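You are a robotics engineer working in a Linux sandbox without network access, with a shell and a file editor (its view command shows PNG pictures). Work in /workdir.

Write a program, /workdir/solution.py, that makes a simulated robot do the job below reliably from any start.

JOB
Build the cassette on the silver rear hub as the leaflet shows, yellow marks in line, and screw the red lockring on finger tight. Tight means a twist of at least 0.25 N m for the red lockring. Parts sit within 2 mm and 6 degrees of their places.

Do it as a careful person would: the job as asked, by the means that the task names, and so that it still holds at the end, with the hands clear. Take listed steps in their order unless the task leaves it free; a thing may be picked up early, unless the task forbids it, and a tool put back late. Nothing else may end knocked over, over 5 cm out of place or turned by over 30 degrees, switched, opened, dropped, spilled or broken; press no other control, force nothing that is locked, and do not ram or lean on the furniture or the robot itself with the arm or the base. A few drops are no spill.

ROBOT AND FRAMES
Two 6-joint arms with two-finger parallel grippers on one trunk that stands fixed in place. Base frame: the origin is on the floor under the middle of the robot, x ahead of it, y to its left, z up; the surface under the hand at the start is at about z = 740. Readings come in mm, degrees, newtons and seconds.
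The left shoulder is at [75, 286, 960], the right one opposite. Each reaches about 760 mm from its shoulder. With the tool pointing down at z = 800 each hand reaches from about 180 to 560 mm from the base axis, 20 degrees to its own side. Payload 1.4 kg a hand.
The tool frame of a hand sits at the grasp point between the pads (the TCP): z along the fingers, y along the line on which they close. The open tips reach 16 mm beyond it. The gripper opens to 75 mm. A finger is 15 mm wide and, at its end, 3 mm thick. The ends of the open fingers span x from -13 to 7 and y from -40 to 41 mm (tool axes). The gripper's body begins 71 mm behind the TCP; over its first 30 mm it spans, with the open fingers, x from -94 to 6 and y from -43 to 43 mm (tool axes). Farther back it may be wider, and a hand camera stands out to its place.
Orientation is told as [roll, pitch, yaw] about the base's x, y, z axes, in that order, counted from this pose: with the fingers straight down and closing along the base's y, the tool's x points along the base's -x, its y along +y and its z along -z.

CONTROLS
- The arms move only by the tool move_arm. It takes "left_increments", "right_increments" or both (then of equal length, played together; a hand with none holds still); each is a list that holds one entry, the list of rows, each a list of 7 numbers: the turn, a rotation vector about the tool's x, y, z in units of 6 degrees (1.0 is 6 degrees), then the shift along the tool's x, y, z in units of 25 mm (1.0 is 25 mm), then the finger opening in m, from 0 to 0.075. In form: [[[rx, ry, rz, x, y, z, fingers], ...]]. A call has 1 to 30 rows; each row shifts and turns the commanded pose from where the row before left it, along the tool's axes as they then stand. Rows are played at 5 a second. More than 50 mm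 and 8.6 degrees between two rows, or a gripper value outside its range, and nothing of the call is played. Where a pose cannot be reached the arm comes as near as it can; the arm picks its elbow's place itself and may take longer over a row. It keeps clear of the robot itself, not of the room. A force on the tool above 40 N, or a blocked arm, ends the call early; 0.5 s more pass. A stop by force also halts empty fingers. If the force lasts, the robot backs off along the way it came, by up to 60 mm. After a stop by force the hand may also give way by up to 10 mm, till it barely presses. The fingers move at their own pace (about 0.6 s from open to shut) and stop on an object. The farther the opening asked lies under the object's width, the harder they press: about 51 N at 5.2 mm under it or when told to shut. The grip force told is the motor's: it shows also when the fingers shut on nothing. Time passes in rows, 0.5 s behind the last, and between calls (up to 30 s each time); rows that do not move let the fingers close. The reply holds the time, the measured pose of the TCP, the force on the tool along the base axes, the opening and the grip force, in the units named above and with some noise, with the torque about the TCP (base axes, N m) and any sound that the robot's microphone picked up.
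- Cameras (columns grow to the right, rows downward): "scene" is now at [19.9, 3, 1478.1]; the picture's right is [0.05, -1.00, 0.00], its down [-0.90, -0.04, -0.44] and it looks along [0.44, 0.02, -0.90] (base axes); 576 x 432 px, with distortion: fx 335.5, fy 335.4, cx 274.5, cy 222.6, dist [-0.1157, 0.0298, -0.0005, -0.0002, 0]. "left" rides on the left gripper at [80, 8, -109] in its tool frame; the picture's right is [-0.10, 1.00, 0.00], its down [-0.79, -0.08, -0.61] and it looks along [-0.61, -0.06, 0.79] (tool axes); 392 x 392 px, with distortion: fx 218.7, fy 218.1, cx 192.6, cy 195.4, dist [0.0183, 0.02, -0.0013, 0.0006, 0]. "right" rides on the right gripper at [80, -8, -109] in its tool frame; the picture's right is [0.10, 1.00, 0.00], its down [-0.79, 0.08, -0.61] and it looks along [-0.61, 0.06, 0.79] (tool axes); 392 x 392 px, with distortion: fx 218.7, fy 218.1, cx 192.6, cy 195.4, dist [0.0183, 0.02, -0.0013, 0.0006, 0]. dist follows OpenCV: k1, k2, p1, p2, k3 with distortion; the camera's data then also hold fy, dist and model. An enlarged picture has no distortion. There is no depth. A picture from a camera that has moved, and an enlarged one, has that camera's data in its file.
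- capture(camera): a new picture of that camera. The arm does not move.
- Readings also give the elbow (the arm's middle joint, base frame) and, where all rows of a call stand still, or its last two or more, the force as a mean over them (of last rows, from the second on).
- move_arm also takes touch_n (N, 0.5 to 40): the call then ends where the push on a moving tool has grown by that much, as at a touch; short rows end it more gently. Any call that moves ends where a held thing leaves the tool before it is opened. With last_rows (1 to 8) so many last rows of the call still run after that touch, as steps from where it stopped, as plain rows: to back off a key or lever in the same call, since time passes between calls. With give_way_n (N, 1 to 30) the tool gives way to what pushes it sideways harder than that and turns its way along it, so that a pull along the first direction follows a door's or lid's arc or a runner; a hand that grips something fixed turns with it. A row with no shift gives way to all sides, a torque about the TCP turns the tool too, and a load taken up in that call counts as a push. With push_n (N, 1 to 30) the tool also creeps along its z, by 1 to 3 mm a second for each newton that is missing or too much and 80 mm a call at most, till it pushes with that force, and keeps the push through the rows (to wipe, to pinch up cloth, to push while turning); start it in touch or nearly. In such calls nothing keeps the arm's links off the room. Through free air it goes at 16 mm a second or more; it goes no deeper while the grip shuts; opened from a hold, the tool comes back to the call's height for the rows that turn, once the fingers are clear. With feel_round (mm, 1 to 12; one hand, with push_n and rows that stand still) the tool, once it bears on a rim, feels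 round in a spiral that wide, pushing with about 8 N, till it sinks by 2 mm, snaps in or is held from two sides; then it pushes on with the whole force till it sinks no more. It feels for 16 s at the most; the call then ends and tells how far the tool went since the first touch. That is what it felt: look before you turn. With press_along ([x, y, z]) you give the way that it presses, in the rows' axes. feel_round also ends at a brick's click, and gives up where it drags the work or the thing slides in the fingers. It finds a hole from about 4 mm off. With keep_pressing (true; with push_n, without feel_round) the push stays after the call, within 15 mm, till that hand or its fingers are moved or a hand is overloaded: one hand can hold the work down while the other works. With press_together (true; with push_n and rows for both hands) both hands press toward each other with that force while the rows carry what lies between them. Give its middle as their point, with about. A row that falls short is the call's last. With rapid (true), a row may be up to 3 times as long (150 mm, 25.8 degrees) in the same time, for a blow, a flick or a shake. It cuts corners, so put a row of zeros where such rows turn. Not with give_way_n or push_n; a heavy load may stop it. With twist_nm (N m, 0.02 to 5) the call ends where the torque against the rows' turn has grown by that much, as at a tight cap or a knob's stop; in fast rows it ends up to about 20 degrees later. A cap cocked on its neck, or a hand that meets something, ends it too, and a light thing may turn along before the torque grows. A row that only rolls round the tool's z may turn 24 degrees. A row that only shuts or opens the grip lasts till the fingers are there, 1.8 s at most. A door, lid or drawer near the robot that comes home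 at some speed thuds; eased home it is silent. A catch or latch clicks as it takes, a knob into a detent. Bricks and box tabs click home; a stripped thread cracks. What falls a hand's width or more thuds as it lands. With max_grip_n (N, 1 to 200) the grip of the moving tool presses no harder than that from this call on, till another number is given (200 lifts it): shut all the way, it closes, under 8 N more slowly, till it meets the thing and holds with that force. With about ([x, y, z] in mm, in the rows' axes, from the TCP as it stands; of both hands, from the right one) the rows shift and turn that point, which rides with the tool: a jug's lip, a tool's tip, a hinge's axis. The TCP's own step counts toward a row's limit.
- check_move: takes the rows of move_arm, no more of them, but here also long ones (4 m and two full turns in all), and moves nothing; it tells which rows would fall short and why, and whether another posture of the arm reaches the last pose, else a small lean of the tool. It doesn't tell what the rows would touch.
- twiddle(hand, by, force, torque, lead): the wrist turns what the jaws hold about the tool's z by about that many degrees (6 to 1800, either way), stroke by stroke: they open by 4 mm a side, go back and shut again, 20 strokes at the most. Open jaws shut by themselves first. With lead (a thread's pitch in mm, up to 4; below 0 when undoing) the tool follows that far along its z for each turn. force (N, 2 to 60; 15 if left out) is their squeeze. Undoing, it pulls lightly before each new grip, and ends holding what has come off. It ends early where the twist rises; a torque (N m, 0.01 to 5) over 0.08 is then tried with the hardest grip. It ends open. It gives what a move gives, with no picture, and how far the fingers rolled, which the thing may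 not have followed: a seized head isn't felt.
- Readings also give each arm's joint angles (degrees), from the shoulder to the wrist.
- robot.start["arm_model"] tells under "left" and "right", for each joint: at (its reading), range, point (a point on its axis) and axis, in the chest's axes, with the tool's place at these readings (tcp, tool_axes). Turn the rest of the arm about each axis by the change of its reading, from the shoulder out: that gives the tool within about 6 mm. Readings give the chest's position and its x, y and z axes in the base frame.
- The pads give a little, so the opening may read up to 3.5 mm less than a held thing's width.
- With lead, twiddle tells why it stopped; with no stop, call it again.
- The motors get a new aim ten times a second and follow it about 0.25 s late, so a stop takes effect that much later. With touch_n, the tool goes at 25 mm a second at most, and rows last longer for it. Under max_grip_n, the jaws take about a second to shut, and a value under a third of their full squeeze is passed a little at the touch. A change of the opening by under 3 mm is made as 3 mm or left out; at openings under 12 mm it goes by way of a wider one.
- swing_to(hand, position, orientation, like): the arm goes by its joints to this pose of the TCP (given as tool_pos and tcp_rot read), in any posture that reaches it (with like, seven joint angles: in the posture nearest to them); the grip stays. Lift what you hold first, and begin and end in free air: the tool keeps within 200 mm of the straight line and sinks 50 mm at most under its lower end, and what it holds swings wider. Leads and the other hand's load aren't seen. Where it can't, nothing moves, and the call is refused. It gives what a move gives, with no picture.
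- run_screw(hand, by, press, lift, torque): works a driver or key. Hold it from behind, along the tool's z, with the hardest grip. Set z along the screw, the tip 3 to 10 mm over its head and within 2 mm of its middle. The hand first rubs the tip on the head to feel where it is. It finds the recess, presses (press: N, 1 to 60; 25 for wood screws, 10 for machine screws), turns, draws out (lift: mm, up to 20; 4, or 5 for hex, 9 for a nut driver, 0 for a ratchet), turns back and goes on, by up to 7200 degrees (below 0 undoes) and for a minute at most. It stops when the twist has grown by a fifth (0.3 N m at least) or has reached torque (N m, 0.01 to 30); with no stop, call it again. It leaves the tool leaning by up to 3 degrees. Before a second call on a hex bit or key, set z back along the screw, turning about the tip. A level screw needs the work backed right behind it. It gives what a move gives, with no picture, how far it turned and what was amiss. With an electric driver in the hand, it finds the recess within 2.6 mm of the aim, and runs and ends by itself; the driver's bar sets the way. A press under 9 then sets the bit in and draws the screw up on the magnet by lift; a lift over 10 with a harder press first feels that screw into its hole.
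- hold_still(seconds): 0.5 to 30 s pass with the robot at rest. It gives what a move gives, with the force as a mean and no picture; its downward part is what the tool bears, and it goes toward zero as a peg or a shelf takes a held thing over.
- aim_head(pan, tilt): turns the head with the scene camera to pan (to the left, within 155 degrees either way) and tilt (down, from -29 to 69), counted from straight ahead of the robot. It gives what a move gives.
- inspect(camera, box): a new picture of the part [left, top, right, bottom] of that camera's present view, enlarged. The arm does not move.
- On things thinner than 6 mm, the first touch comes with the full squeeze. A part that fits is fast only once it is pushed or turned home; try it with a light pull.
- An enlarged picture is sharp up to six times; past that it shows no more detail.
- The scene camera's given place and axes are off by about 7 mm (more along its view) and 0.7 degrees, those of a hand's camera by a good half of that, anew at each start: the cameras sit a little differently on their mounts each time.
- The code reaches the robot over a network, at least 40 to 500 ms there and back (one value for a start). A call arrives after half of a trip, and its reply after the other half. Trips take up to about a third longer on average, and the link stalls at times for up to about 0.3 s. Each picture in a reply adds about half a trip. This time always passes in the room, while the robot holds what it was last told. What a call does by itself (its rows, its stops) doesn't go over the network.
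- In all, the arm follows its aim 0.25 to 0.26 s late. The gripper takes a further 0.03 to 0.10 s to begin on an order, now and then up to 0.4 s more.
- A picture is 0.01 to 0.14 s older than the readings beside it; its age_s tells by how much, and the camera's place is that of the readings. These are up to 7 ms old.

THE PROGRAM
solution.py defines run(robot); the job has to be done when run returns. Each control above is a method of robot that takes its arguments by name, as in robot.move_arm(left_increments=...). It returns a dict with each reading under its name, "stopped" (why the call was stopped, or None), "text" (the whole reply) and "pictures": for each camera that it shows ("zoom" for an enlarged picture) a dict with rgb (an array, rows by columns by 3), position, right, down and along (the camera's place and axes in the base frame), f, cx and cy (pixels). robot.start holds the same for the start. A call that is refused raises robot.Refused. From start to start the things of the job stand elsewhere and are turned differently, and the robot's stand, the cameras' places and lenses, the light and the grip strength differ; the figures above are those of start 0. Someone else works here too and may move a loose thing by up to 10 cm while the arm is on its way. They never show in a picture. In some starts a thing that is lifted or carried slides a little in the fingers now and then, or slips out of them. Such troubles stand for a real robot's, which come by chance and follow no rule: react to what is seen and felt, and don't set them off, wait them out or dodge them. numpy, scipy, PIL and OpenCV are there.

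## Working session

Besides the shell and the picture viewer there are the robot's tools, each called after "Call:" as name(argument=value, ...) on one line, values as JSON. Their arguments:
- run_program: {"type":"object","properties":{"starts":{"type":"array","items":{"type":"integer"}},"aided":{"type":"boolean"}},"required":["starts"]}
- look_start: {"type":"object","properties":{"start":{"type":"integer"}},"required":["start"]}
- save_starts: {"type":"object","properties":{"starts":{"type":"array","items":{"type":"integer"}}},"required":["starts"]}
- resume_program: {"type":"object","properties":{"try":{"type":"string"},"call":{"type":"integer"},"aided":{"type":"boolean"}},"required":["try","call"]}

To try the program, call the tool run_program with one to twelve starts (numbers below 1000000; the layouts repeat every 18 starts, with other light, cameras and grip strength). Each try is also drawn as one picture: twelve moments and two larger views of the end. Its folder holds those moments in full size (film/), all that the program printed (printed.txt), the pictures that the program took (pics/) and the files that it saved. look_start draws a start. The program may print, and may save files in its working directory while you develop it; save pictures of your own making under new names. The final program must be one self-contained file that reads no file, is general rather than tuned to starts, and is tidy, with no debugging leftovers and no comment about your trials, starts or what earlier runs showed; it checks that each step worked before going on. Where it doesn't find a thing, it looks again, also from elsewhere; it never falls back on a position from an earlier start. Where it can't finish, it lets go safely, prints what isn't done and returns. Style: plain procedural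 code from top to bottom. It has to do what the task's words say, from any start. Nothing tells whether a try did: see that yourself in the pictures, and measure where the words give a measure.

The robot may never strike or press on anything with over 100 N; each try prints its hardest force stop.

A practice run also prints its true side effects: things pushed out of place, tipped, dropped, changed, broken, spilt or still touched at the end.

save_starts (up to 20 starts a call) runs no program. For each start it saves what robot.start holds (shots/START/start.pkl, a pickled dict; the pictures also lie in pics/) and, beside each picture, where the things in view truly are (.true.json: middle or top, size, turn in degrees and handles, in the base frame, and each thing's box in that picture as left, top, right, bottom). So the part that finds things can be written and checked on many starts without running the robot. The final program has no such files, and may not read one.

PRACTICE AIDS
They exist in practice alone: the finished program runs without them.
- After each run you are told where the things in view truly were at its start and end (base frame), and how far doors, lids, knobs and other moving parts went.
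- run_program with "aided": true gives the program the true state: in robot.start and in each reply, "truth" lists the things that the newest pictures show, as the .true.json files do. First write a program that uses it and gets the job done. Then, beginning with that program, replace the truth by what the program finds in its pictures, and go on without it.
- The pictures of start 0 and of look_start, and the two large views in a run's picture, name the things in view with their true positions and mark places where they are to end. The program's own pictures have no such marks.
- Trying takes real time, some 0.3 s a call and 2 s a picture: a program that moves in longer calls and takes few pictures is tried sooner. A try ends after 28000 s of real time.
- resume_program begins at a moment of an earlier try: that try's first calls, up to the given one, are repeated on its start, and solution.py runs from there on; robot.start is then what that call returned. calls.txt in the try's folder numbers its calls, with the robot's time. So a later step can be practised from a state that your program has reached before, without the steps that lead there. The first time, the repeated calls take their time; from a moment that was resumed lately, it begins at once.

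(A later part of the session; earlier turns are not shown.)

```bash
cd /workdir; ls; ls dev dev/src; wc -l dev/src/*
```

```text
__pycache__
dev
pics
runs
shots
solution.py
start0
dev:
around.sh
base.py
dv.py
e1.py
e10.py
e11.py
e12.py
e2.py
e3.py
e4.py
e5.py
e6.py
e7.py
e8.py
e9.py
e_askew.py
e_drop.py
e_drop2.py
e_ped.py
ed.py
fake.py
fallen.pkl
final.py
full.py
harness.py
kin.py
lint.py
log.sh
mc.py
mc2.py
mcbase.py
meas.py
mk.sh
mont.py
mot0.py
pairs.py
plans.py
plot.py
res.py
show.py
src
src_v1
src_v2
src_v3
src_v4
src_v5
src_v6
src_v7
stat.py
steps.py
t1.py
t10.py
t11.py
t12.py
t13.py
t14.py
t15.py
t16.py
t17.py
t18.py
t19.py
t2.py
t20.py
t21.py
t22.py
t23.py
t24.py
t25.py
t26.py
t27.py
t28.py
t29.py
t3.py
t30.py
t31.py
t32.py
t33.py
t4.py
t5.py
t6.py
t7.py
t8.py
t9.py
vis0.py
x1.py
x2.py

dev/src:
10_geom.py
20_vision.py
30_shapes.py
40_arms.py
50_looking.py
60_travel.py
70_grasps.py
80_picking.py
81_setting.py
82_fallen.py
83_retrieving.py
85_placing.py
88_lockring.py
90_job.py
   100 dev/src/10_geom.py
   200 dev/src/20_vision.py
   228 dev/src/30_shapes.py
   216 dev/src/40_arms.py
   278 dev/src/50_looking.py
   127 dev/src/60_travel.py
   184 dev/src/70_grasps.py
   113 dev/src/80_picking.py
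    57 dev/src/81_setting.py
    81 dev/src/82_fallen.py
   145 dev/src/83_retrieving.py
   260 dev/src/85_placing.py
   105 dev/src/88_lockring.py
   147 dev/src/90_job.py
  2241 total
```

```bash
cd /workdir; cat dev/src/10_geom.py dev/src/20_vision.py
```

```text
from contextlib import suppress
from functools import cache
from itertools import product
from types import SimpleNamespace

import cv2
import numpy as np
from scipy.signal import fftconvolve
from scipy.spatial.transform import Rotation

# ---------------------------------------------------------------- geometry
# Lengths are in mm and angles in degrees. A pose is a pair (position, axes).

UP = np.array([0.0, 0.0, 1.0])
HAND_DOWN = np.diag([-1.0, 1.0, -1.0])
SIDE = {"left": 1, "right": -1}
OTHER = {"left": "right", "right": "left"}


class Trouble(Exception):
    """A step that could not be completed."""


def turn(vector):
    return Rotation.from_rotvec(np.asarray(vector, float), degrees=True).as_matrix()


def turn_vector(axes):
    return Rotation.from_matrix(axes).as_rotvec(degrees=True)


def about(axis, angle):
    c, s = np.cos(np.radians(angle)), np.sin(np.radians(angle))
    i, j = {"x": (1, 2), "y": (2, 0), "z": (0, 1)}[axis]
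    axes = np.eye(3)
    axes[i, i], axes[i, j], axes[j, i], axes[j, j] = c, -s, s, c
    return axes


def norm(vector):
    return float(np.linalg.norm(vector))


def unit(vector):
    return vector / np.linalg.norm(vector, axis=-1, keepdims=True)


def wrap(angle):
    return (angle + 180) % 360 - 180


def bearing(vector):
    return float(np.degrees(np.arctan2(vector[1], vector[0])))


def polar(radius, angle, z=0.0):
    angle = np.radians(angle)
    return np.stack(np.broadcast_arrays(radius * np.cos(angle), radius * np.sin(angle), z), -1).astype(float)


def compose(a, b):
    return a[0] + a[1] @ b[0], a[1] @ b[1]


def inverse(a):
    return -a[1].T @ a[0], a[1].T


def relative(a, b):
    """Pose b in the frame of pose a."""
    return compose(inverse(a), b)


def difference(a, b):
    """The shift and the turn that lead from pose b to pose a."""
    return np.r_[a[0] - b[0], turn_vector(a[1] @ b[1].T)]


def shifted(pose, shift):
    return pose[0] + shift, pose[1]


def between(a, b, share):
    return a[0] + (b[0] - a[0]) * share, turn(turn_vector(b[1] @ a[1].T) * share) @ a[1]


def levelling(axes):
    """The least rotation that stands the z of these axes upright."""
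    axis = np.cross(axes[:, 2], UP)
    return turn(axis / max(norm(axis), 1e-9) * tilt_of(axes))


def tilt_of(axes):
    return float(np.degrees(np.arccos(np.clip(axes[2, 2], -1, 1))))


def heading(axes):
    return bearing((levelling(axes) @ axes)[:, 0])


# ---------------------------------------------------------------- fitting outlines to pictures
# A view is a picture with its camera's pose (columns: right, down, along).
# An outline is a function of the eye's place in a thing's own frame. It gives rows of
# edge point (3), edge direction (3), weight (1) for the edges that can be seen from there.


def camera_pose(picture):
    axes = np.column_stack([picture["right"], picture["down"], picture["along"]])
    return np.array(picture["position"], float), Rotation.from_matrix(axes).as_matrix()


def make_view(picture, pose):
    return {"pose": pose, "f": np.array([picture["f"], picture.get("fy", picture["f"])]),
            "centre": np.array([picture["cx"], picture["cy"]]), "dist": picture.get("dist"),
            "image": np.asarray(picture["rgb"], np.float32), "hidden": None}


def project(view, points):
    local = (points - view["pose"][0]) @ view["pose"][1]
    flat = local[..., :2] / np.maximum(local[..., 2:], 1.0)
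    if view["dist"] is not None:
        r2 = np.minimum((flat ** 2).sum(-1, keepdims=True), 2.0)
        flat = flat * (1 + view["dist"][0] * r2 + view["dist"][1] * r2 ** 2)
    return flat * view["f"] + view["centre"]


def in_picture(view, pixels, margin):
    size = np.array(view["image"].shape[1::-1]) - 1
    return ((pixels >= margin) & (pixels <= size - margin)).all(-1)


def sample(image, pixels):
    pixels = pixels.astype(np.float32)
    return cv2.remap(image, pixels[..., 0], pixels[..., 1], cv2.INTER_LINEAR, borderMode=cv2.BORDER_REPLICATE)


def colours(view, pose, points):
    """The colours seen at points that are given in the frame of pose."""
    pixels = project(view, points @ pose[1].T + pose[0])
    return sample(view["image"], pixels.reshape(-1, pixels.shape[-2], 2)).reshape(*points.shape[:-1], 3)


def projected_edges(view, outline, pose):
    """World points, pixels, image normals and weights of the outline's edges within the picture."""
    edges = outline((view["pose"][0] - pose[0]) @ pose[1])
    points = edges[:, :3] @ pose[1].T + pose[0]
    pixels = project(view, points)
    along = project(view, points + 0.01 * edges[:, 3:6] @ pose[1].T) - pixels
    normals = unit(along[:, ::-1] * [1, -1] + 1e-12)
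    keep = in_picture(view, pixels, 3) & (edges[:, 6] > 0)
    if view["hidden"]:
        keep &= ~view["hidden"](points)
    return points[keep], pixels[keep], normals[keep], edges[keep, 6]


def hiding(view, tests):
    """The view with these further tests for points that are hidden in it."""
    return {**view, "hidden": lambda points: np.any([test(points) for test in [view["hidden"], *tests]], axis=0)}


def visible_share(view, outline, pose):
    return projected_edges(view, outline, pose)[3].sum() / outline((view["pose"][0] - pose[0]) @ pose[1])[:, 6].sum()


def facing(eye, pose):
    """How squarely the eye looks at the top face of a thing: 1 from straight above, 0 edge on."""
    return float(unit(eye - pose[0]) @ pose[1][:, 2])


def nearest_edges(view, pixels, normals, reach):
    """Distance along each normal to the clearest edge nearby, and how sure that edge is (0 to 1)."""
    steps = np.arange(-reach - 2.5, reach + 2.6, 0.5)
    line = pixels[:, None] + steps[:, None] * normals[:, None]
    side = normals[:, None, ::-1] * [1, -1]
    profile = sum(sample(view["image"], line + k * side) for k in (-1, 0, 1)) / 3
    kernel = np.arange(-4, 5) * np.exp(-0.5 * (np.arange(-4, 5) / 1.6) ** 2)
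    slope = cv2.filter2D(profile, -1, (kernel / (kernel @ np.arange(-2, 2.1, 0.5)))[None])
    slope = np.linalg.norm(slope, axis=2) / np.sqrt(1.0 + profile.mean(2) / 40)
    left, middle, right = slope[:, 3:-5], slope[:, 4:-4], slope[:, 5:-3]
    peaks = np.where((middle >= left) & (middle > right), middle, 0)
    best = (np.sqrt(peaks) * np.exp(-0.5 * (steps[4:-4] / reach) ** 2)).argmax(1)
    rows = np.arange(len(best))
    a, b, c = left[rows, best], middle[rows, best], right[rows, best]
    offset = steps[4:-4][best] + 0.25 * np.clip((a - c) / np.minimum(a - 2 * b + c, -1e-6), -2, 2)
    return offset, np.clip((peaks[rows, best] - 1.2) / 3.0, 0, 1)


def refine(views, outline, pose, slack, reaches=(6, 4, 2.5, 1.5), anchor=None):
    """Fit a pose to the edges in the views. Slack is how far it may lie from anchor, along
    and about the anchor's axes. Gives the pose and the share of the outline that was matched."""
    anchor = anchor or pose
    frame = np.kron(np.eye(2), anchor[1].T)
    stiffness = frame.T @ np.diag(1.0 / np.asarray(slack, float) ** 2) @ frame
    share = 0.0
    for reach in reaches:
        blocks = []
        for view in views:
            points, pixels, normals, weights = projected_edges(view, outline, pose)
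            if len(points) < 8:
                continue
            offsets, sure = nearest_edges(view, pixels, normals, reach)
            pull = np.column_stack([((project(view, points + step) - pixels) * normals).sum(1) * 100
                                    for step in np.eye(3) * 0.01])
            blocks.append(np.column_stack([pull, np.radians(np.cross(points - pose[0], pull)), offsets, sure, weights]))
        if not blocks:
            return pose, 0.0
        blocks = np.vstack(blocks)
        slopes, offsets, sure, weights = blocks[:, :6], blocks[:, 6], blocks[:, 7], blocks[:, 8]
        away = difference(pose, anchor)
        step = np.zeros(6)
        for spread in np.geomspace(reach, max(reach / 5, 0.35), 6):
            trust = sure * weights / (1 + ((offsets - slopes @ step) / spread) ** 2) ** 1.5
            weighted = slopes.T * trust / (1 + spread) ** 2
            step = np.linalg.solve(weighted @ slopes + stiffness, weighted @ offsets - stiffness @ away)
        pose = pose[0] + step[:3], turn(step[3:]) @ pose[1]
        share = float((weights * sure * (np.abs(offsets - slopes @ step) < 0.8)).sum() / weights.sum())
    return pose, share


def edge_maps(view):
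    """Half-size maps of edge strength for twelve edge directions."""
    if "edge maps" not in view:
        image = cv2.GaussianBlur(view["image"], (0, 0), 1.0)
        scale = 8 * np.sqrt(1.0 + image.mean(2, keepdims=True) / 40)
        dx, dy = cv2.Sobel(image, -1, 1, 0) / scale, cv2.Sobel(image, -1, 0, 1) / scale
        xx, xy, yy = (dx * dx).sum(2), (dx * dy).sum(2), (dy * dy).sum(2)
        total = xx + yy + 1e-6
        maps = []
        for c, s, _ in polar(1, np.arange(0, 180, 15)):
            part = (c * c * xx + 2 * c * s * xy + s * s * yy) / total
            strength = (part ** 4 * total / (total + 6.0)).astype(np.float32)
            maps.append(cv2.GaussianBlur(strength, (0, 0), 1.2)[::2, ::2])
        view["edge maps"] = np.array(maps)
    return view["edge maps"]


def direction_bins(normals):
    return np.round(np.arctan2(normals[:, 1], normals[:, 0]) / np.radians(15)).astype(int) % 12


def search(view, outline, guesses, span, keep=4):
    """Slide each guessed pose across the line of sight by up to span; give the best few."""
    eye = view["pose"][0]
    depth = (guesses[0][0] - eye) @ view["pose"][1][:, 2]
    reach = int(span * view["f"][0] / depth / 2) + 1
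    maps = np.pad(edge_maps(view), ((0, 0), (reach, reach), (reach, reach)))
    found = []
    for pose in guesses:
        _, pixels, normals, weights = projected_edges(view, outline, pose)
        if len(pixels) < 8:
            continue
        picks = np.linspace(0, len(pixels) - 1, min(len(pixels), 200)).astype(int)
        bins, cells = direction_bins(normals), np.round(pixels / 2).astype(int)
        score = sum(weights[i] * maps[bins[i], cells[i, 1]:cells[i, 1] + 2 * reach + 1,
                                      cells[i, 0]:cells[i, 0] + 2 * reach + 1] for i in picks)
        row, column = np.unravel_index(score.argmax(), score.shape)
        sight = (pose[0] - eye) @ view["pose"][1]
        moved = sight + np.r_[2 * (np.array([column, row]) - reach) * sight[2] / view["f"], 0]
        swing = turn(view["pose"][1] @ np.degrees(np.cross(unit(sight), unit(moved))))
        found.append((score.max() / weights[picks].sum(), (eye + view["pose"][1] @ moved, swing @ pose[1])))
    return [pose for _, pose in sorted(found, key=lambda item: -item[0])[:keep]]


def triangulate(views, outline, pose, eye, span):
    """Slide the pose along the line of sight from eye to where all the views agree best."""
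    shifts = np.arange(-span, span + 0.1, 0.3)[:, None] * unit(pose[0] - eye)
    score = np.zeros(len(shifts))
    for view in views:
        points, _, normals, weights = projected_edges(view, outline, pose)
        maps = edge_maps(view)
        cells = np.round(project(view, points + shifts[:, None]) / 2).astype(int).clip(0, np.array(maps.shape[:0:-1]) - 1)
        score += maps[direction_bins(normals), cells[..., 1], cells[..., 0]] @ weights
    return shifted(pose, shifts[score.argmax()])


def guesses_round(view, pose, depth, tilt, spin):
    """Poses spread along the line of sight, tipped toward the eye, and spun about their z."""
    sight = unit(pose[0] - view["pose"][0])
    across = unit(np.cross(sight, pose[1][:, 2]))

    def spread(span, step):
        count = int(np.ceil(span / step - 0.5))
        return np.arange(-count, count + 1) * step

    distance = norm(pose[0] - view["pose"][0])
    return [(pose[0] + d * sight, turn(t * across) @ turn(r * sight) @ pose[1] @ about("z", s))
            for d in spread(depth, 0.03 * distance) for t in spread(tilt, 2.5)
            for r in spread(tilt, 4.0) for s in spread(spin, 3.5)]


def locate(views, outline, pose, slack, span, depth=0.0, tilt=0.0, spin=0.0):
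    """Search for the outline near pose in each view, then fit it to all of them."""
    starts = [pose]
    for view in views:
        found = search(view, outline, guesses_round(view, pose, depth, tilt, spin), span)
        starts += [triangulate(views, outline, start, view["pose"][0], 1.5 * span) if views[1:] else start for start in found]
    fits = [refine(views, outline, start, slack, (6, 4, 4, 2.5, 1.5), pose) for start in starts]
    return max(fits, key=lambda fit: fit[1])
```

```bash
cd /workdir; cat dev/src/30_shapes.py dev/src/40_arms.py
```

```text
# ---------------------------------------------------------------- the shapes of the things
# A part's frame lies in the middle of its top face, with z up and x toward its yellow mark.
# The hub's frame lies in the middle of the freehub's top rim, with x toward its yellow stripe.

SPROCKETS = (28, 24, 21, 19, 17, 15, 13, 11)
LIGHTENING_HOLES = {28: (38.25, 3.8), 24: (34.25, 3.9), 21: (31.2, 3.25), 19: (29.18, 2.1)}
LEAFLET_ORDER = [28] + [kind for teeth in SPROCKETS[1:-1] for kind in ("spacer", teeth)] + [11, "lockring"]
FREEHUB_LENGTH = 33.35
AXLE_HEIGHT = 8.2
STUB_HEIGHT = 3.8
RIBS = [(22.5, 7.3)] + [(middle, 9.8) for middle in range(60, 301, 40)] + [(337.5, 7.3)]


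def name_of(kind):
    return f"{kind}-tooth sprocket" if kind in SPROCKETS else kind


def pitch_radius(teeth):
    return 6.35 / np.sin(np.pi / teeth)


def radius_of(kind):
    return {"spacer": 21.5, "lockring": 20.0}.get(kind) or pitch_radius(kind) + 2


def height_of(kind):
    return {"spacer": 2.85, "lockring": 10.0, 11: 4.8}.get(kind, 1.8)


def rim_height_of(kind):
    return {"spacer": 3.0, "lockring": 4.5}.get(kind, 1.8)


def pedestal_of(kind):
    """The radius and the height of the pedestal that such a part lies on, and the radius of the stub in its bore."""
    return {"spacer": (19.5, 21.8, 17.0), "lockring": (14.4, 11.5, 10.4)}.get(kind, (19.5, 19.6, 15.2))


def stack_top(stack):
    """The height in the hub's frame that these parts reach on it."""
    return sum(height_of(kind) for kind in stack) - FREEHUB_LENGTH


def stack_levels(stack):
    return [(kind, stack_top(stack[:count + 1])) for count, kind in enumerate(stack)]


def segment(a, b, count, weight=1.0):
    a, b = np.asarray(a, float), np.asarray(b, float)
    points = a + (b - a) * (np.arange(count)[:, None] + 0.5) / count
    return np.column_stack([points, np.tile(unit(b - a), (count, 1)), np.full(count, weight)])


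def arc(radius, z, count, weight=1.0, middle=0.0, half=180.0, centre=(0, 0, 0)):
    angles = middle + half * ((np.arange(count) + 0.5) * 2 / count - 1)
    return np.column_stack([polar(radius, angles, z) + centre, polar(1, angles + 90), np.full(count, weight)])


def behind_cylinder(points, eye, radius, top, bottom):
    """Which points are hidden from the eye by an upright cylinder round the z axis."""
    sight = eye - points
    rise = np.where(np.abs(sight[:, 2]) < 1e-6, 1e-6, sight[:, 2])
    ends = np.sort([(bottom - points[:, 2]) / rise, (top - points[:, 2]) / rise], axis=0).clip(0, 1)
    closest = -(points[:, :2] * sight[:, :2]).sum(1) / ((sight[:, :2] ** 2).sum(1) + 1e-9)
    passing = points[:, :2] + sight[:, :2] * closest.clip(ends[0], ends[1])[:, None]
    return (ends[1] - ends[0] > 1e-3) & (np.linalg.norm(passing, axis=1) < radius)


def without(edges, hidden):
    return np.column_stack([edges[:, :6], edges[:, 6] * ~hidden])


@cache
def sprocket_outline(teeth):
    pitch, backward = 360 / teeth, [1, 1, 1, -1, -1, -1, 1]
    angles = 90 + pitch * (0.5 + np.arange(teeth)[:, None] + [-0.305, -0.075, 0.075, 0.305, 0.5])
    corners = polar(pitch_radius(teeth) - 2.8 / teeth + np.array([-2.43, 3.02, 3.02, -2.43, -3.63]), angles)
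    if teeth == 11:
        corners[:, [0, 3]] += 0.25 * (corners[:, [1, 2]] - corners[:, [0, 3]])
    rim = [segment(tooth[a], tooth[a + 1], count) for tooth in corners for a, count in ((0, 3), (1, 1), (2, 3))]
    if teeth > 11:
        rim += [segment(tooth[3], tooth[4], 1) for tooth in corners]
        rim += [segment(tooth[4], after[0], 1) for tooth, after in zip(corners, np.roll(corners, -1, 0))]
    count = sum(len(rows) for rows in rim)
    if teeth in LIGHTENING_HOLES:
        circle, radius = LIGHTENING_HOLES[teeth]
        rim += [arc(radius, 0, 8, centre=polar(circle, angle)) * backward for angle in range(15, 360, 30)]
    bore = [arc(16.2, 0, 2, 1.0, angle, 7) for angle in range(0, 360, 40)]
    bore += [arc(17.66, 0, 2, 1.0, angle, 7) for angle, _ in RIBS]
    rim = np.vstack(rim + [np.vstack(bore) * backward])
    outward = np.cross(rim[:, 3:6], UP)

    def outline(eye):
        facing = ((eye - rim[:, :3]) * outward).sum(1) > 0
        under = rim[:count][facing[:count]] - [0, 0, 1.8, 0, 0, 0, 0.4]
        return np.vstack([np.column_stack([rim[:, :6], np.where(facing, 0.5, 1.0)]), under])

    return outline


def ring_outline(outer, inner, thickness, depth):
    def outline(eye):
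        near = bearing(eye)
        side = 1.0 if norm(eye[:2]) > 0.45 * eye[2] else 0.0
        return np.vstack([arc(outer, 0, 36, 1.0, near + 180, 90), arc(outer, 0, 36, 0.5, near, 90),
                          arc(outer, -thickness, 30, side, near, 75), arc(inner, 0, 30, 1.0, near, 90),
                          arc(inner, 0, 30, 0.5, near + 180, 90), arc(inner, -depth, 16, 0.5 * side, near + 180, 45)])

    return outline


def part_outline(kind):
    if kind == "spacer":
        return ring_outline(21.45, 17.6, 2.1, 2.2)
    if kind == "lockring":
        return ring_outline(19.68, 11.58, 4.4, 5.2)
    return sprocket_outline(kind)


def pedestal_outline(kind):
    """An empty pedestal, in the frame of the part that belongs on it."""
    (radius, height, stub), seat = pedestal_of(kind), -height_of(kind)

    def outline(eye):
        near = bearing(eye)
        return np.vstack([arc(stub, seat + (3.5 if kind == "lockring" else 2.3), 24, 0.7, near, 90),
                          arc(radius, seat, 44, 1.0, near, 125), arc(radius, seat - height, 20, 1.0, near, 60)])

    return outline


def on_hub_outline(kind, height):
    """A part's outline without what the hub hides when the part's top face is at this height on it."""
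    part = part_outline(kind)

    def outline(eye):
        edges = part(eye)
        hidden = behind_cylinder(edges[:, :3], eye, 18.2, -height, -height - FREEHUB_LENGTH)
        return without(edges, hidden | behind_cylinder(edges[:, :3], eye, 5.5, AXLE_HEIGHT - height, -height - 20))

    return outline


def hub_outline(stack):
    """The hub with these parts on it."""
    top = np.vstack([arc(4.06, 8.18, 20), arc(7.52, 2.26, 24), arc(14.58, 0, 40, 0.7), arc(15.47, 0, 40)]
                    + [arc(17.3, -0.9, 3, 1.0, middle, 0.8 * half) for middle, half in RIBS])
    stripe = np.vstack([segment(polar(15.47, a, 0), polar(15.47, a, -15.15), 6) for a in (-13.2, 13.2)]
                       + [arc(15.47, -15.15, 5, 1.0, 0, 11)])
    flange = np.vstack([arc(29, -38, 60), arc(20.47, -33.6, 40)]
                       + [arc(1.1, -38, 5, 0.7, centre=polar(24.93, a)) for a in np.arange(16) * 22.5])
    sprockets = [(kind, level) for kind, level in stack_levels(stack) if kind in SPROCKETS]
    solids = [(4.9, 7.5, 0), (15.3, -0.2, -FREEHUB_LENGTH), (20.0, -33.8, -38)]
    solids += [(radius_of(kind) - 4, level - 0.4, level - 1.4) for kind, level in sprockets]
    solids += [(21.0, level - 0.2, level - 2.6) for kind, level in stack_levels(stack)[-2:] if kind == "spacer"]
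    solids += [(20.0, level + 1, level - 10) for kind, level in stack_levels(stack) if kind == "lockring"]

    def outline(eye):
        edges = [top, arc(4.85, 7.44, 10, 0.5, bearing(eye) + 180, 70)] + [stripe] * (abs(bearing(eye)) < 40)
        edges = [] if "lockring" in stack else edges
        lower = [] if stack else [flange]
        for kind, level in sprockets:
            rows = sprocket_outline(kind)(eye - level * UP) + [0, 0, level, 0, 0, 0, 0]
            near = rows[:, :2] @ unit(eye[:2]) > -5
            rows[:, 6] *= np.where(near, 0.7, 0.3)
            lower.append(rows if kind == sprockets[-1][0] else rows[near & (np.hypot(*rows[:, :2].T) > radius_of(kind) - 7)][::2])
        lower = np.vstack(lower)
        edges = np.vstack(edges + [lower[~behind_cylinder(lower[:, :3], eye, 17.5, 0, -FREEHUB_LENGTH)]])
        for solid in solids:
            edges = edges[~behind_cylinder(edges[:, :3], eye, *solid)]
        return edges

    return outline


def hidden_by_hand(tool, width, eye):
    """A test for the points that the fingers or the gripper's body hide from the eye."""
    eye = (eye - tool[0]) @ tool[1]

    def hidden(points):
        points = (points - tool[0]) @ tool[1]

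        def crossing(axis, level):
            share = (level - points[:, axis]) / (eye[axis] - points[:, axis] + 1e-9)
            return (points + (eye - points) * np.where((share > -0.01) & (share < 1), share, 1e6)[:, None]).T

        x, y, _ = crossing(2, -62)
        found = (x > -94) & (x < 10) & (np.abs(y) < 46)
        for side, (beyond, tip) in product((1, -1), ((0, 17), (3, 17), (8, -12), (15, -28))):
            x, _, z = crossing(1, side * (width / 2 + beyond))
            found |= (z < tip) & (z > -65) & (x < 8) & (x > 0.9 * (z - 16) - 6)
        return found

    return hidden


def hidden_by_part(kind, pose, eye):
    """A test for the points that a part hides from the eye."""
    eye = (eye - pose[0]) @ pose[1]

    def hidden(points):
        points = (points - pose[0]) @ pose[1]
        found = np.zeros(len(points), bool)
        for level in (0.5, -height_of(kind)):
            share = (level - points[:, 2]) / (eye[2] - points[:, 2])
            radius = np.linalg.norm((points + (eye - points) * share[:, None])[:, :2], axis=1)
            found |= (share > 0) & (radius < radius_of(kind) + 1) & (radius > (11 if kind == "lockring" else 16))
        return found

    return hidden


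def hidden_by_post(post, eye):
    """A test for the points that an upright post (x, y, top, radius) hides from the eye."""
    foot = np.r_[post[:2], 0]
    return lambda points: behind_cylinder(points - foot, eye - foot, post[3], post[2] - 4, 0)


def finger_outline(eye):
    """The edges of the open fingers that the hand's own camera sees, in the tool's frame."""
    edges = []
    for side in (1, -1):
        ends = [((7, 40.33, 14.5), (7, 45.04, -12), 12, 1), ((7, 45.04, -12), (7, 52.3, -28), 12, 1),
                ((4.5, 37.5, 15.7), (-3.4, 37.5, 15.7), 6, 1), ((-4.4, 37.5, 15.7), (-23, 37.5, -6), 14, 1),
                ((7, 38.9, 15.6), (7, 39.3, 15.6), 2, 3)]
        edges += [segment(np.multiply(a, (1, side, 1)), np.multiply(b, (1, side, 1)), count, weight)
                  for a, b, count, weight in ends]
    return np.vstack(edges)
# ---------------------------------------------------------------- the arms' geometry

JOINT_RANGE = np.array([[-148, 173], [-88, 118], [2, 175], [-88, 88], [2, 178], [-118, 118]], float)
UPPER_ARM, FOREARM, FOREARM_CRANK, WRIST_LINK = 264.0, 252.24, 13.761, 74.0
WRIST_TO_TCP = np.array([166.3, 0.0, -44.0])
WRIST_TO_TOOL = about("y", 90)
FULL_OPENING = 75.0
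BODY, ARM, WRIST, UNLADEN = slice(12, None), slice(42, None), slice(50, 51), slice(51)
DECK_CORNER = np.array([165.0, 430.0, 853.0])
JOINT_FRICTION = np.array([0.35, -0.7, 0.4, 0.5, 0.45, 0.4])


def shoulder_of(side):
    return np.array([60.0, 300.0 * side, 960.0])


def arm_at(side, joints):
    """The tool's pose at these joint angles, and the places of the elbow and the two wrist joints."""
    axes = about("z", -side * joints[0])
    shoulder = shoulder_of(side) + axes @ [20, 0, 0]
    axes = axes @ about("y", joints[1])
    elbow = shoulder + axes @ [0, 0, UPPER_ARM]
    axes = axes @ about("y", joints[2] - 90)
    pitch_joint = elbow + axes @ [245, 0, 60]
    axes = axes @ about("y", joints[3])
    wrist = pitch_joint + axes @ [WRIST_LINK, 0, 0]
    axes = axes @ about("z", side * (joints[4] - 90)) @ about("x", -side * joints[5])
    return (wrist + axes @ WRIST_TO_TCP, axes @ WRIST_TO_TOOL), (elbow, pitch_joint, wrist)


def pose_at(side, joints):
    return arm_at(side, joints)[0]


def joints_for(side, pose):
    """The joint angles for a pose of the tool; beyond its reach, those of the stretched arm."""
    axes = pose[1] @ WRIST_TO_TOOL.T
    wrist = pose[0] - axes @ WRIST_TO_TCP - shoulder_of(side)
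    axes = about("z", -bearing(wrist)) @ axes
    pitch = np.arctan2(-axes[2, 0], axes[0, 0])
    yaw = np.degrees(np.arcsin(np.clip(axes[1, 0], -1, 1)))
    roll = np.degrees(np.arctan2(-axes[1, 2], axes[1, 1]))
    out = norm(wrist[:2]) - 20 - WRIST_LINK * np.cos(pitch)
    rise = wrist[2] + WRIST_LINK * np.sin(pitch)
    bend = np.arccos(np.clip((out ** 2 + rise ** 2 - UPPER_ARM ** 2 - FOREARM ** 2) / (2 * UPPER_ARM * FOREARM), -1, 1))
    lift = np.degrees(np.arctan2(out, rise) - np.arctan2(FOREARM * np.sin(bend), UPPER_ARM + FOREARM * np.cos(bend)))
    elbow = np.degrees(bend) + FOREARM_CRANK
    return np.array([-side * bearing(wrist), lift, elbow, wrap(np.degrees(pitch) - lift - elbow + 90),
                     90 + side * yaw, -side * roll])


def room_of(joints):
    """How far a posture is from the joints' limits, the stretched arm, a wrist over the shoulder and the robot's deck."""
    lift, forearm, pitch = np.radians(np.cumsum(joints[1:4]) - [0, FOREARM_CRANK, 0])
    out = UPPER_ARM * np.sin(lift) + FOREARM * np.sin(forearm) + WRIST_LINK * np.sin(pitch)
    room = min((joints - JOINT_RANGE[:, 0]).min(), (JOINT_RANGE[:, 1] - joints).min(), (joints[2] - 30) / 1.5, (out - 80) / 3)
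    return room if room < 0 else min(room, (gap_to_deck(balls_at(1, joints, 40.0)) - 8) / 1.5)


def leaning(azimuth, lean):
    """Tool axes with the fingers leaning from straight down toward azimuth, closing level."""
    return about("z", azimuth) @ about("y", -lean) @ HAND_DOWN


@cache
def hand_balls(side, opening):
    """Balls (middle and radius, in the tool's frame) that stand for the fingers, the gripper and its camera."""
    balls = [(x, s * (opening / 2 + y), z, y) for s in (1, -1)
             for x, z, y in ((5, 14, 2), (-3, 14, 2), (3, -10, 4), (-22, -10, 4), (-2, -35, 9), (-40, -35, 9))]
    balls += [(x, y, z, 3) for x in (-91, -68, -44, -20, 3) for y in (-40, 0, 40) for z in (-65, -98)]
    balls += [(-44, 0, z, 32) for z in (-120, -160)] + [(86, 9 * side, -118, 22), (35, 0, -115, 22)]
    return np.array(balls, float)


def balls_at(side, joints, opening):
    (place, axes), (elbow, pitch_joint, wrist) = arm_at(side, joints)
    balls = hand_balls(side, opening)
    links = [elbow + (pitch_joint - elbow) * f for f in (0.25, 0.5, 0.75, 1.0)] + [wrist]
    return np.vstack([np.column_stack([balls[:, :3] @ axes.T + place, balls[:, 3]]),
                      np.column_stack([links, [42, 42, 45, 50, 42]])])


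def arm_balls(hand, joints, opening):
    return balls_at(hand.side, joints + hand.offsets, opening) + [*hand.base, 0]


def gap_to_posts(balls, posts):
    """The least gap between balls and upright posts, given as rows of x, y, top and radius."""
    beside = np.linalg.norm(balls[:, None, :2] - posts[:, :2], axis=2) - posts[:, 3]
    above = balls[:, None, 2] - posts[:, 2]
    gap = np.where((beside > 0) & (above > 0), np.hypot(beside, above), np.maximum(beside, above))
    return float((gap - balls[:, 3:]).min())


def gap_to_deck(balls):
    """The least gap between balls and the deck that the robot's arms stand on."""
    beyond = np.column_stack([balls[:, 0], np.abs(balls[:, 1]), balls[:, 2]]) - DECK_CORNER
    return float((np.linalg.norm(beyond.clip(0), axis=1) + beyond.max(1).clip(None, 0) - balls[:, 3]).min())


def gap_between(balls, others):
    return float((np.linalg.norm(balls[:, None, :3] - others[:, :3], axis=2) - balls[:, 3:] - others[:, 3]).min())


def gap_to_sight(balls, eye, target):
    """The least gap between balls and the line of sight from eye to target."""
    way = unit(target - eye)
    along = ((balls[:, :3] - eye) @ way).clip(0, norm(target - eye))
    return float((np.linalg.norm(balls[:, :3] - eye - along[:, None] * way, axis=1) - balls[:, 3]).min())


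# ---------------------------------------------------------------- moving a hand
# True poses are those in the scene camera's frame. A hand keeps the pose it was last told (aim), the pose
# it reads, and how its true pose differs from that just now (shift, twist). From all its sightings it
# learns how far its joints are off their readings (offsets) and its shoulder off its place (base).

SIGHTING_NOISE = np.array([2, 2, 2, 0.6, 0.6, 0.6])
LIKELY_ERRORS = np.array([0.7, 0.8, 1.3, 2.5, 2.5, 2.5, 9, 9, 7])


def new_hand(name):
    return SimpleNamespace(name=name, side=SIDE[name], aim=None, read=None, opening=FULL_OPENING, width=FULL_OPENING,
                           shift=np.zeros(3), twist=np.eye(3), sightings={}, offsets=np.zeros(6), base=np.zeros(3),
                           mount=None, held=None)


def note_readings(bench, reply):
    for hand in bench.hands.values():
        if hand.name + "_tool_pos" in reply:
            axes = Rotation.from_euler("xyz", reply[hand.name + "_tcp_rot"], degrees=True).as_matrix() @ HAND_DOWN
            hand.read = np.array(reply[hand.name + "_tool_pos"], float), axes
            hand.width = reply[hand.name + "_width"]
            hand.force = np.array(reply.get(hand.name + "_mean force", reply[hand.name + "_wrist_force"]), float)  # note
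            hand.torque = np.array(reply[hand.name + "_torque"], float)  # note
    return reply


def true_pose(hand):
    return hand.read[0] + hand.shift, hand.twist @ hand.read[1]


def reading_for(hand, pose):
    return pose[0] - hand.shift, hand.twist.T @ pose[1]


def posture_for(hand, pose):
    """The joint readings at which the hand has this true pose."""
    return joints_for(hand.side, shifted(pose, -hand.base)) - hand.offsets


def pose_of(hand, joints):
    """The hand's true pose at these joint readings."""
    return shifted(pose_at(hand.side, joints + hand.offsets), hand.base)


def set_true_pose(hand, pose):
    hand.shift, hand.twist = pose[0] - hand.read[0], pose[1] @ hand.read[1].T


def learn_true_pose(hand, pose):
    set_true_pose(hand, pose)
    joints = joints_for(hand.side, hand.read)
    slopes = [difference(pose_at(hand.side, joints + step), pose_at(hand.side, joints)) * 100 for step in np.eye(6) / 100]
    equations = np.column_stack([*slopes, np.eye(6, 3), difference(pose, hand.read)]) / SIGHTING_NOISE[:, None]
    hand.sightings[tuple(joints // 30)] = equations
    rows = np.vstack([*hand.sightings.values(), np.eye(9, 10) / LIKELY_ERRORS[:, None]])
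    hand.offsets, hand.base = np.split(np.linalg.lstsq(rows[:, :9], rows[:, 9], rcond=None)[0], [6])


def line(start, end, step=25.0, swing=5.0):
    """Poses along the straight way from start to end, one for each row."""
    count = max(1, int(np.ceil(max(norm(end[0] - start[0]) / step, norm(turn_vector(end[1] @ start[1].T)) / swing))))
    return [between(start, end, share) for share in np.arange(1, count + 1) / count]


def play(bench, hand, aims, opening=None, rest=0, **limits):
    """Lead the hand through these aims, one in each row, with one opening or one for each of them.
    Tells whether the twist limit ended the move; any other early stop is trouble."""
    openings = np.broadcast_to(hand.opening if opening is None else opening, max(len(aims), 1))
    steps = [(aim, width) for start, end, width in zip([hand.aim] + aims, aims, openings)
             for aim in line(start, end, 48, 8.4)]
    steps += [(aims[-1] if aims else hand.aim, openings[-1])] * rest
    for first in range(0, len(steps), 30):
        rows = []
        for aim, hand.opening in steps[first:first + 30]:
            shift, rotation = relative(hand.aim, aim)
            rows.append([float(v) for v in (*turn_vector(rotation) / 6, *shift / 25, hand.opening / 1000)])
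            hand.aim = aim
        reply = note_readings(bench, bench.robot.move_arm(**{hand.name + "_increments": [rows]}, **limits))
        if reply["stopped"] or "out of reach" in reply["text"]:
            hand.aim = hand.read
            if "torque grew" in str(reply["stopped"]):
                return True
            raise Trouble(f"the {hand.name} arm was {reply['stopped'] or 'short of its aim'}")
    return False


def glide(bench, hand, pose):
    """Move the hand straight to a true pose nearby."""
    play(bench, hand, line(hand.aim, reading_for(hand, pose), 10), rest=1)


def trembling(hand, aims, strengths):
    """The same aims with a tremble of the joints on them, about as large as friction lets them trail."""
    postures = [joints_for(hand.side, aim) + JOINT_FRICTION * strength * (-1) ** row
                for row, (aim, strength) in enumerate(zip(aims, np.broadcast_to(strengths, len(aims))))]
    return [pose_at(hand.side, joints.clip(*JOINT_RANGE.T)) for joints in postures]


def settle(bench, hand, pose, trust=0.5):
    """Move to a true pose and shake the joints' friction out there. The reading then tells where the aim lies."""
    way = line(hand.aim, reading_for(hand, pose), 8, 3)
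    aims = trembling(hand, way + way[-1:] * 13, np.r_[np.full(len(way) - 1, 1.8), np.linspace(1.8, 0.5, 14)])
    play(bench, hand, aims + way[-1:])
    note("settled", difference(hand.read, hand.aim))
    hand.aim = between(hand.aim, hand.read, trust)
```

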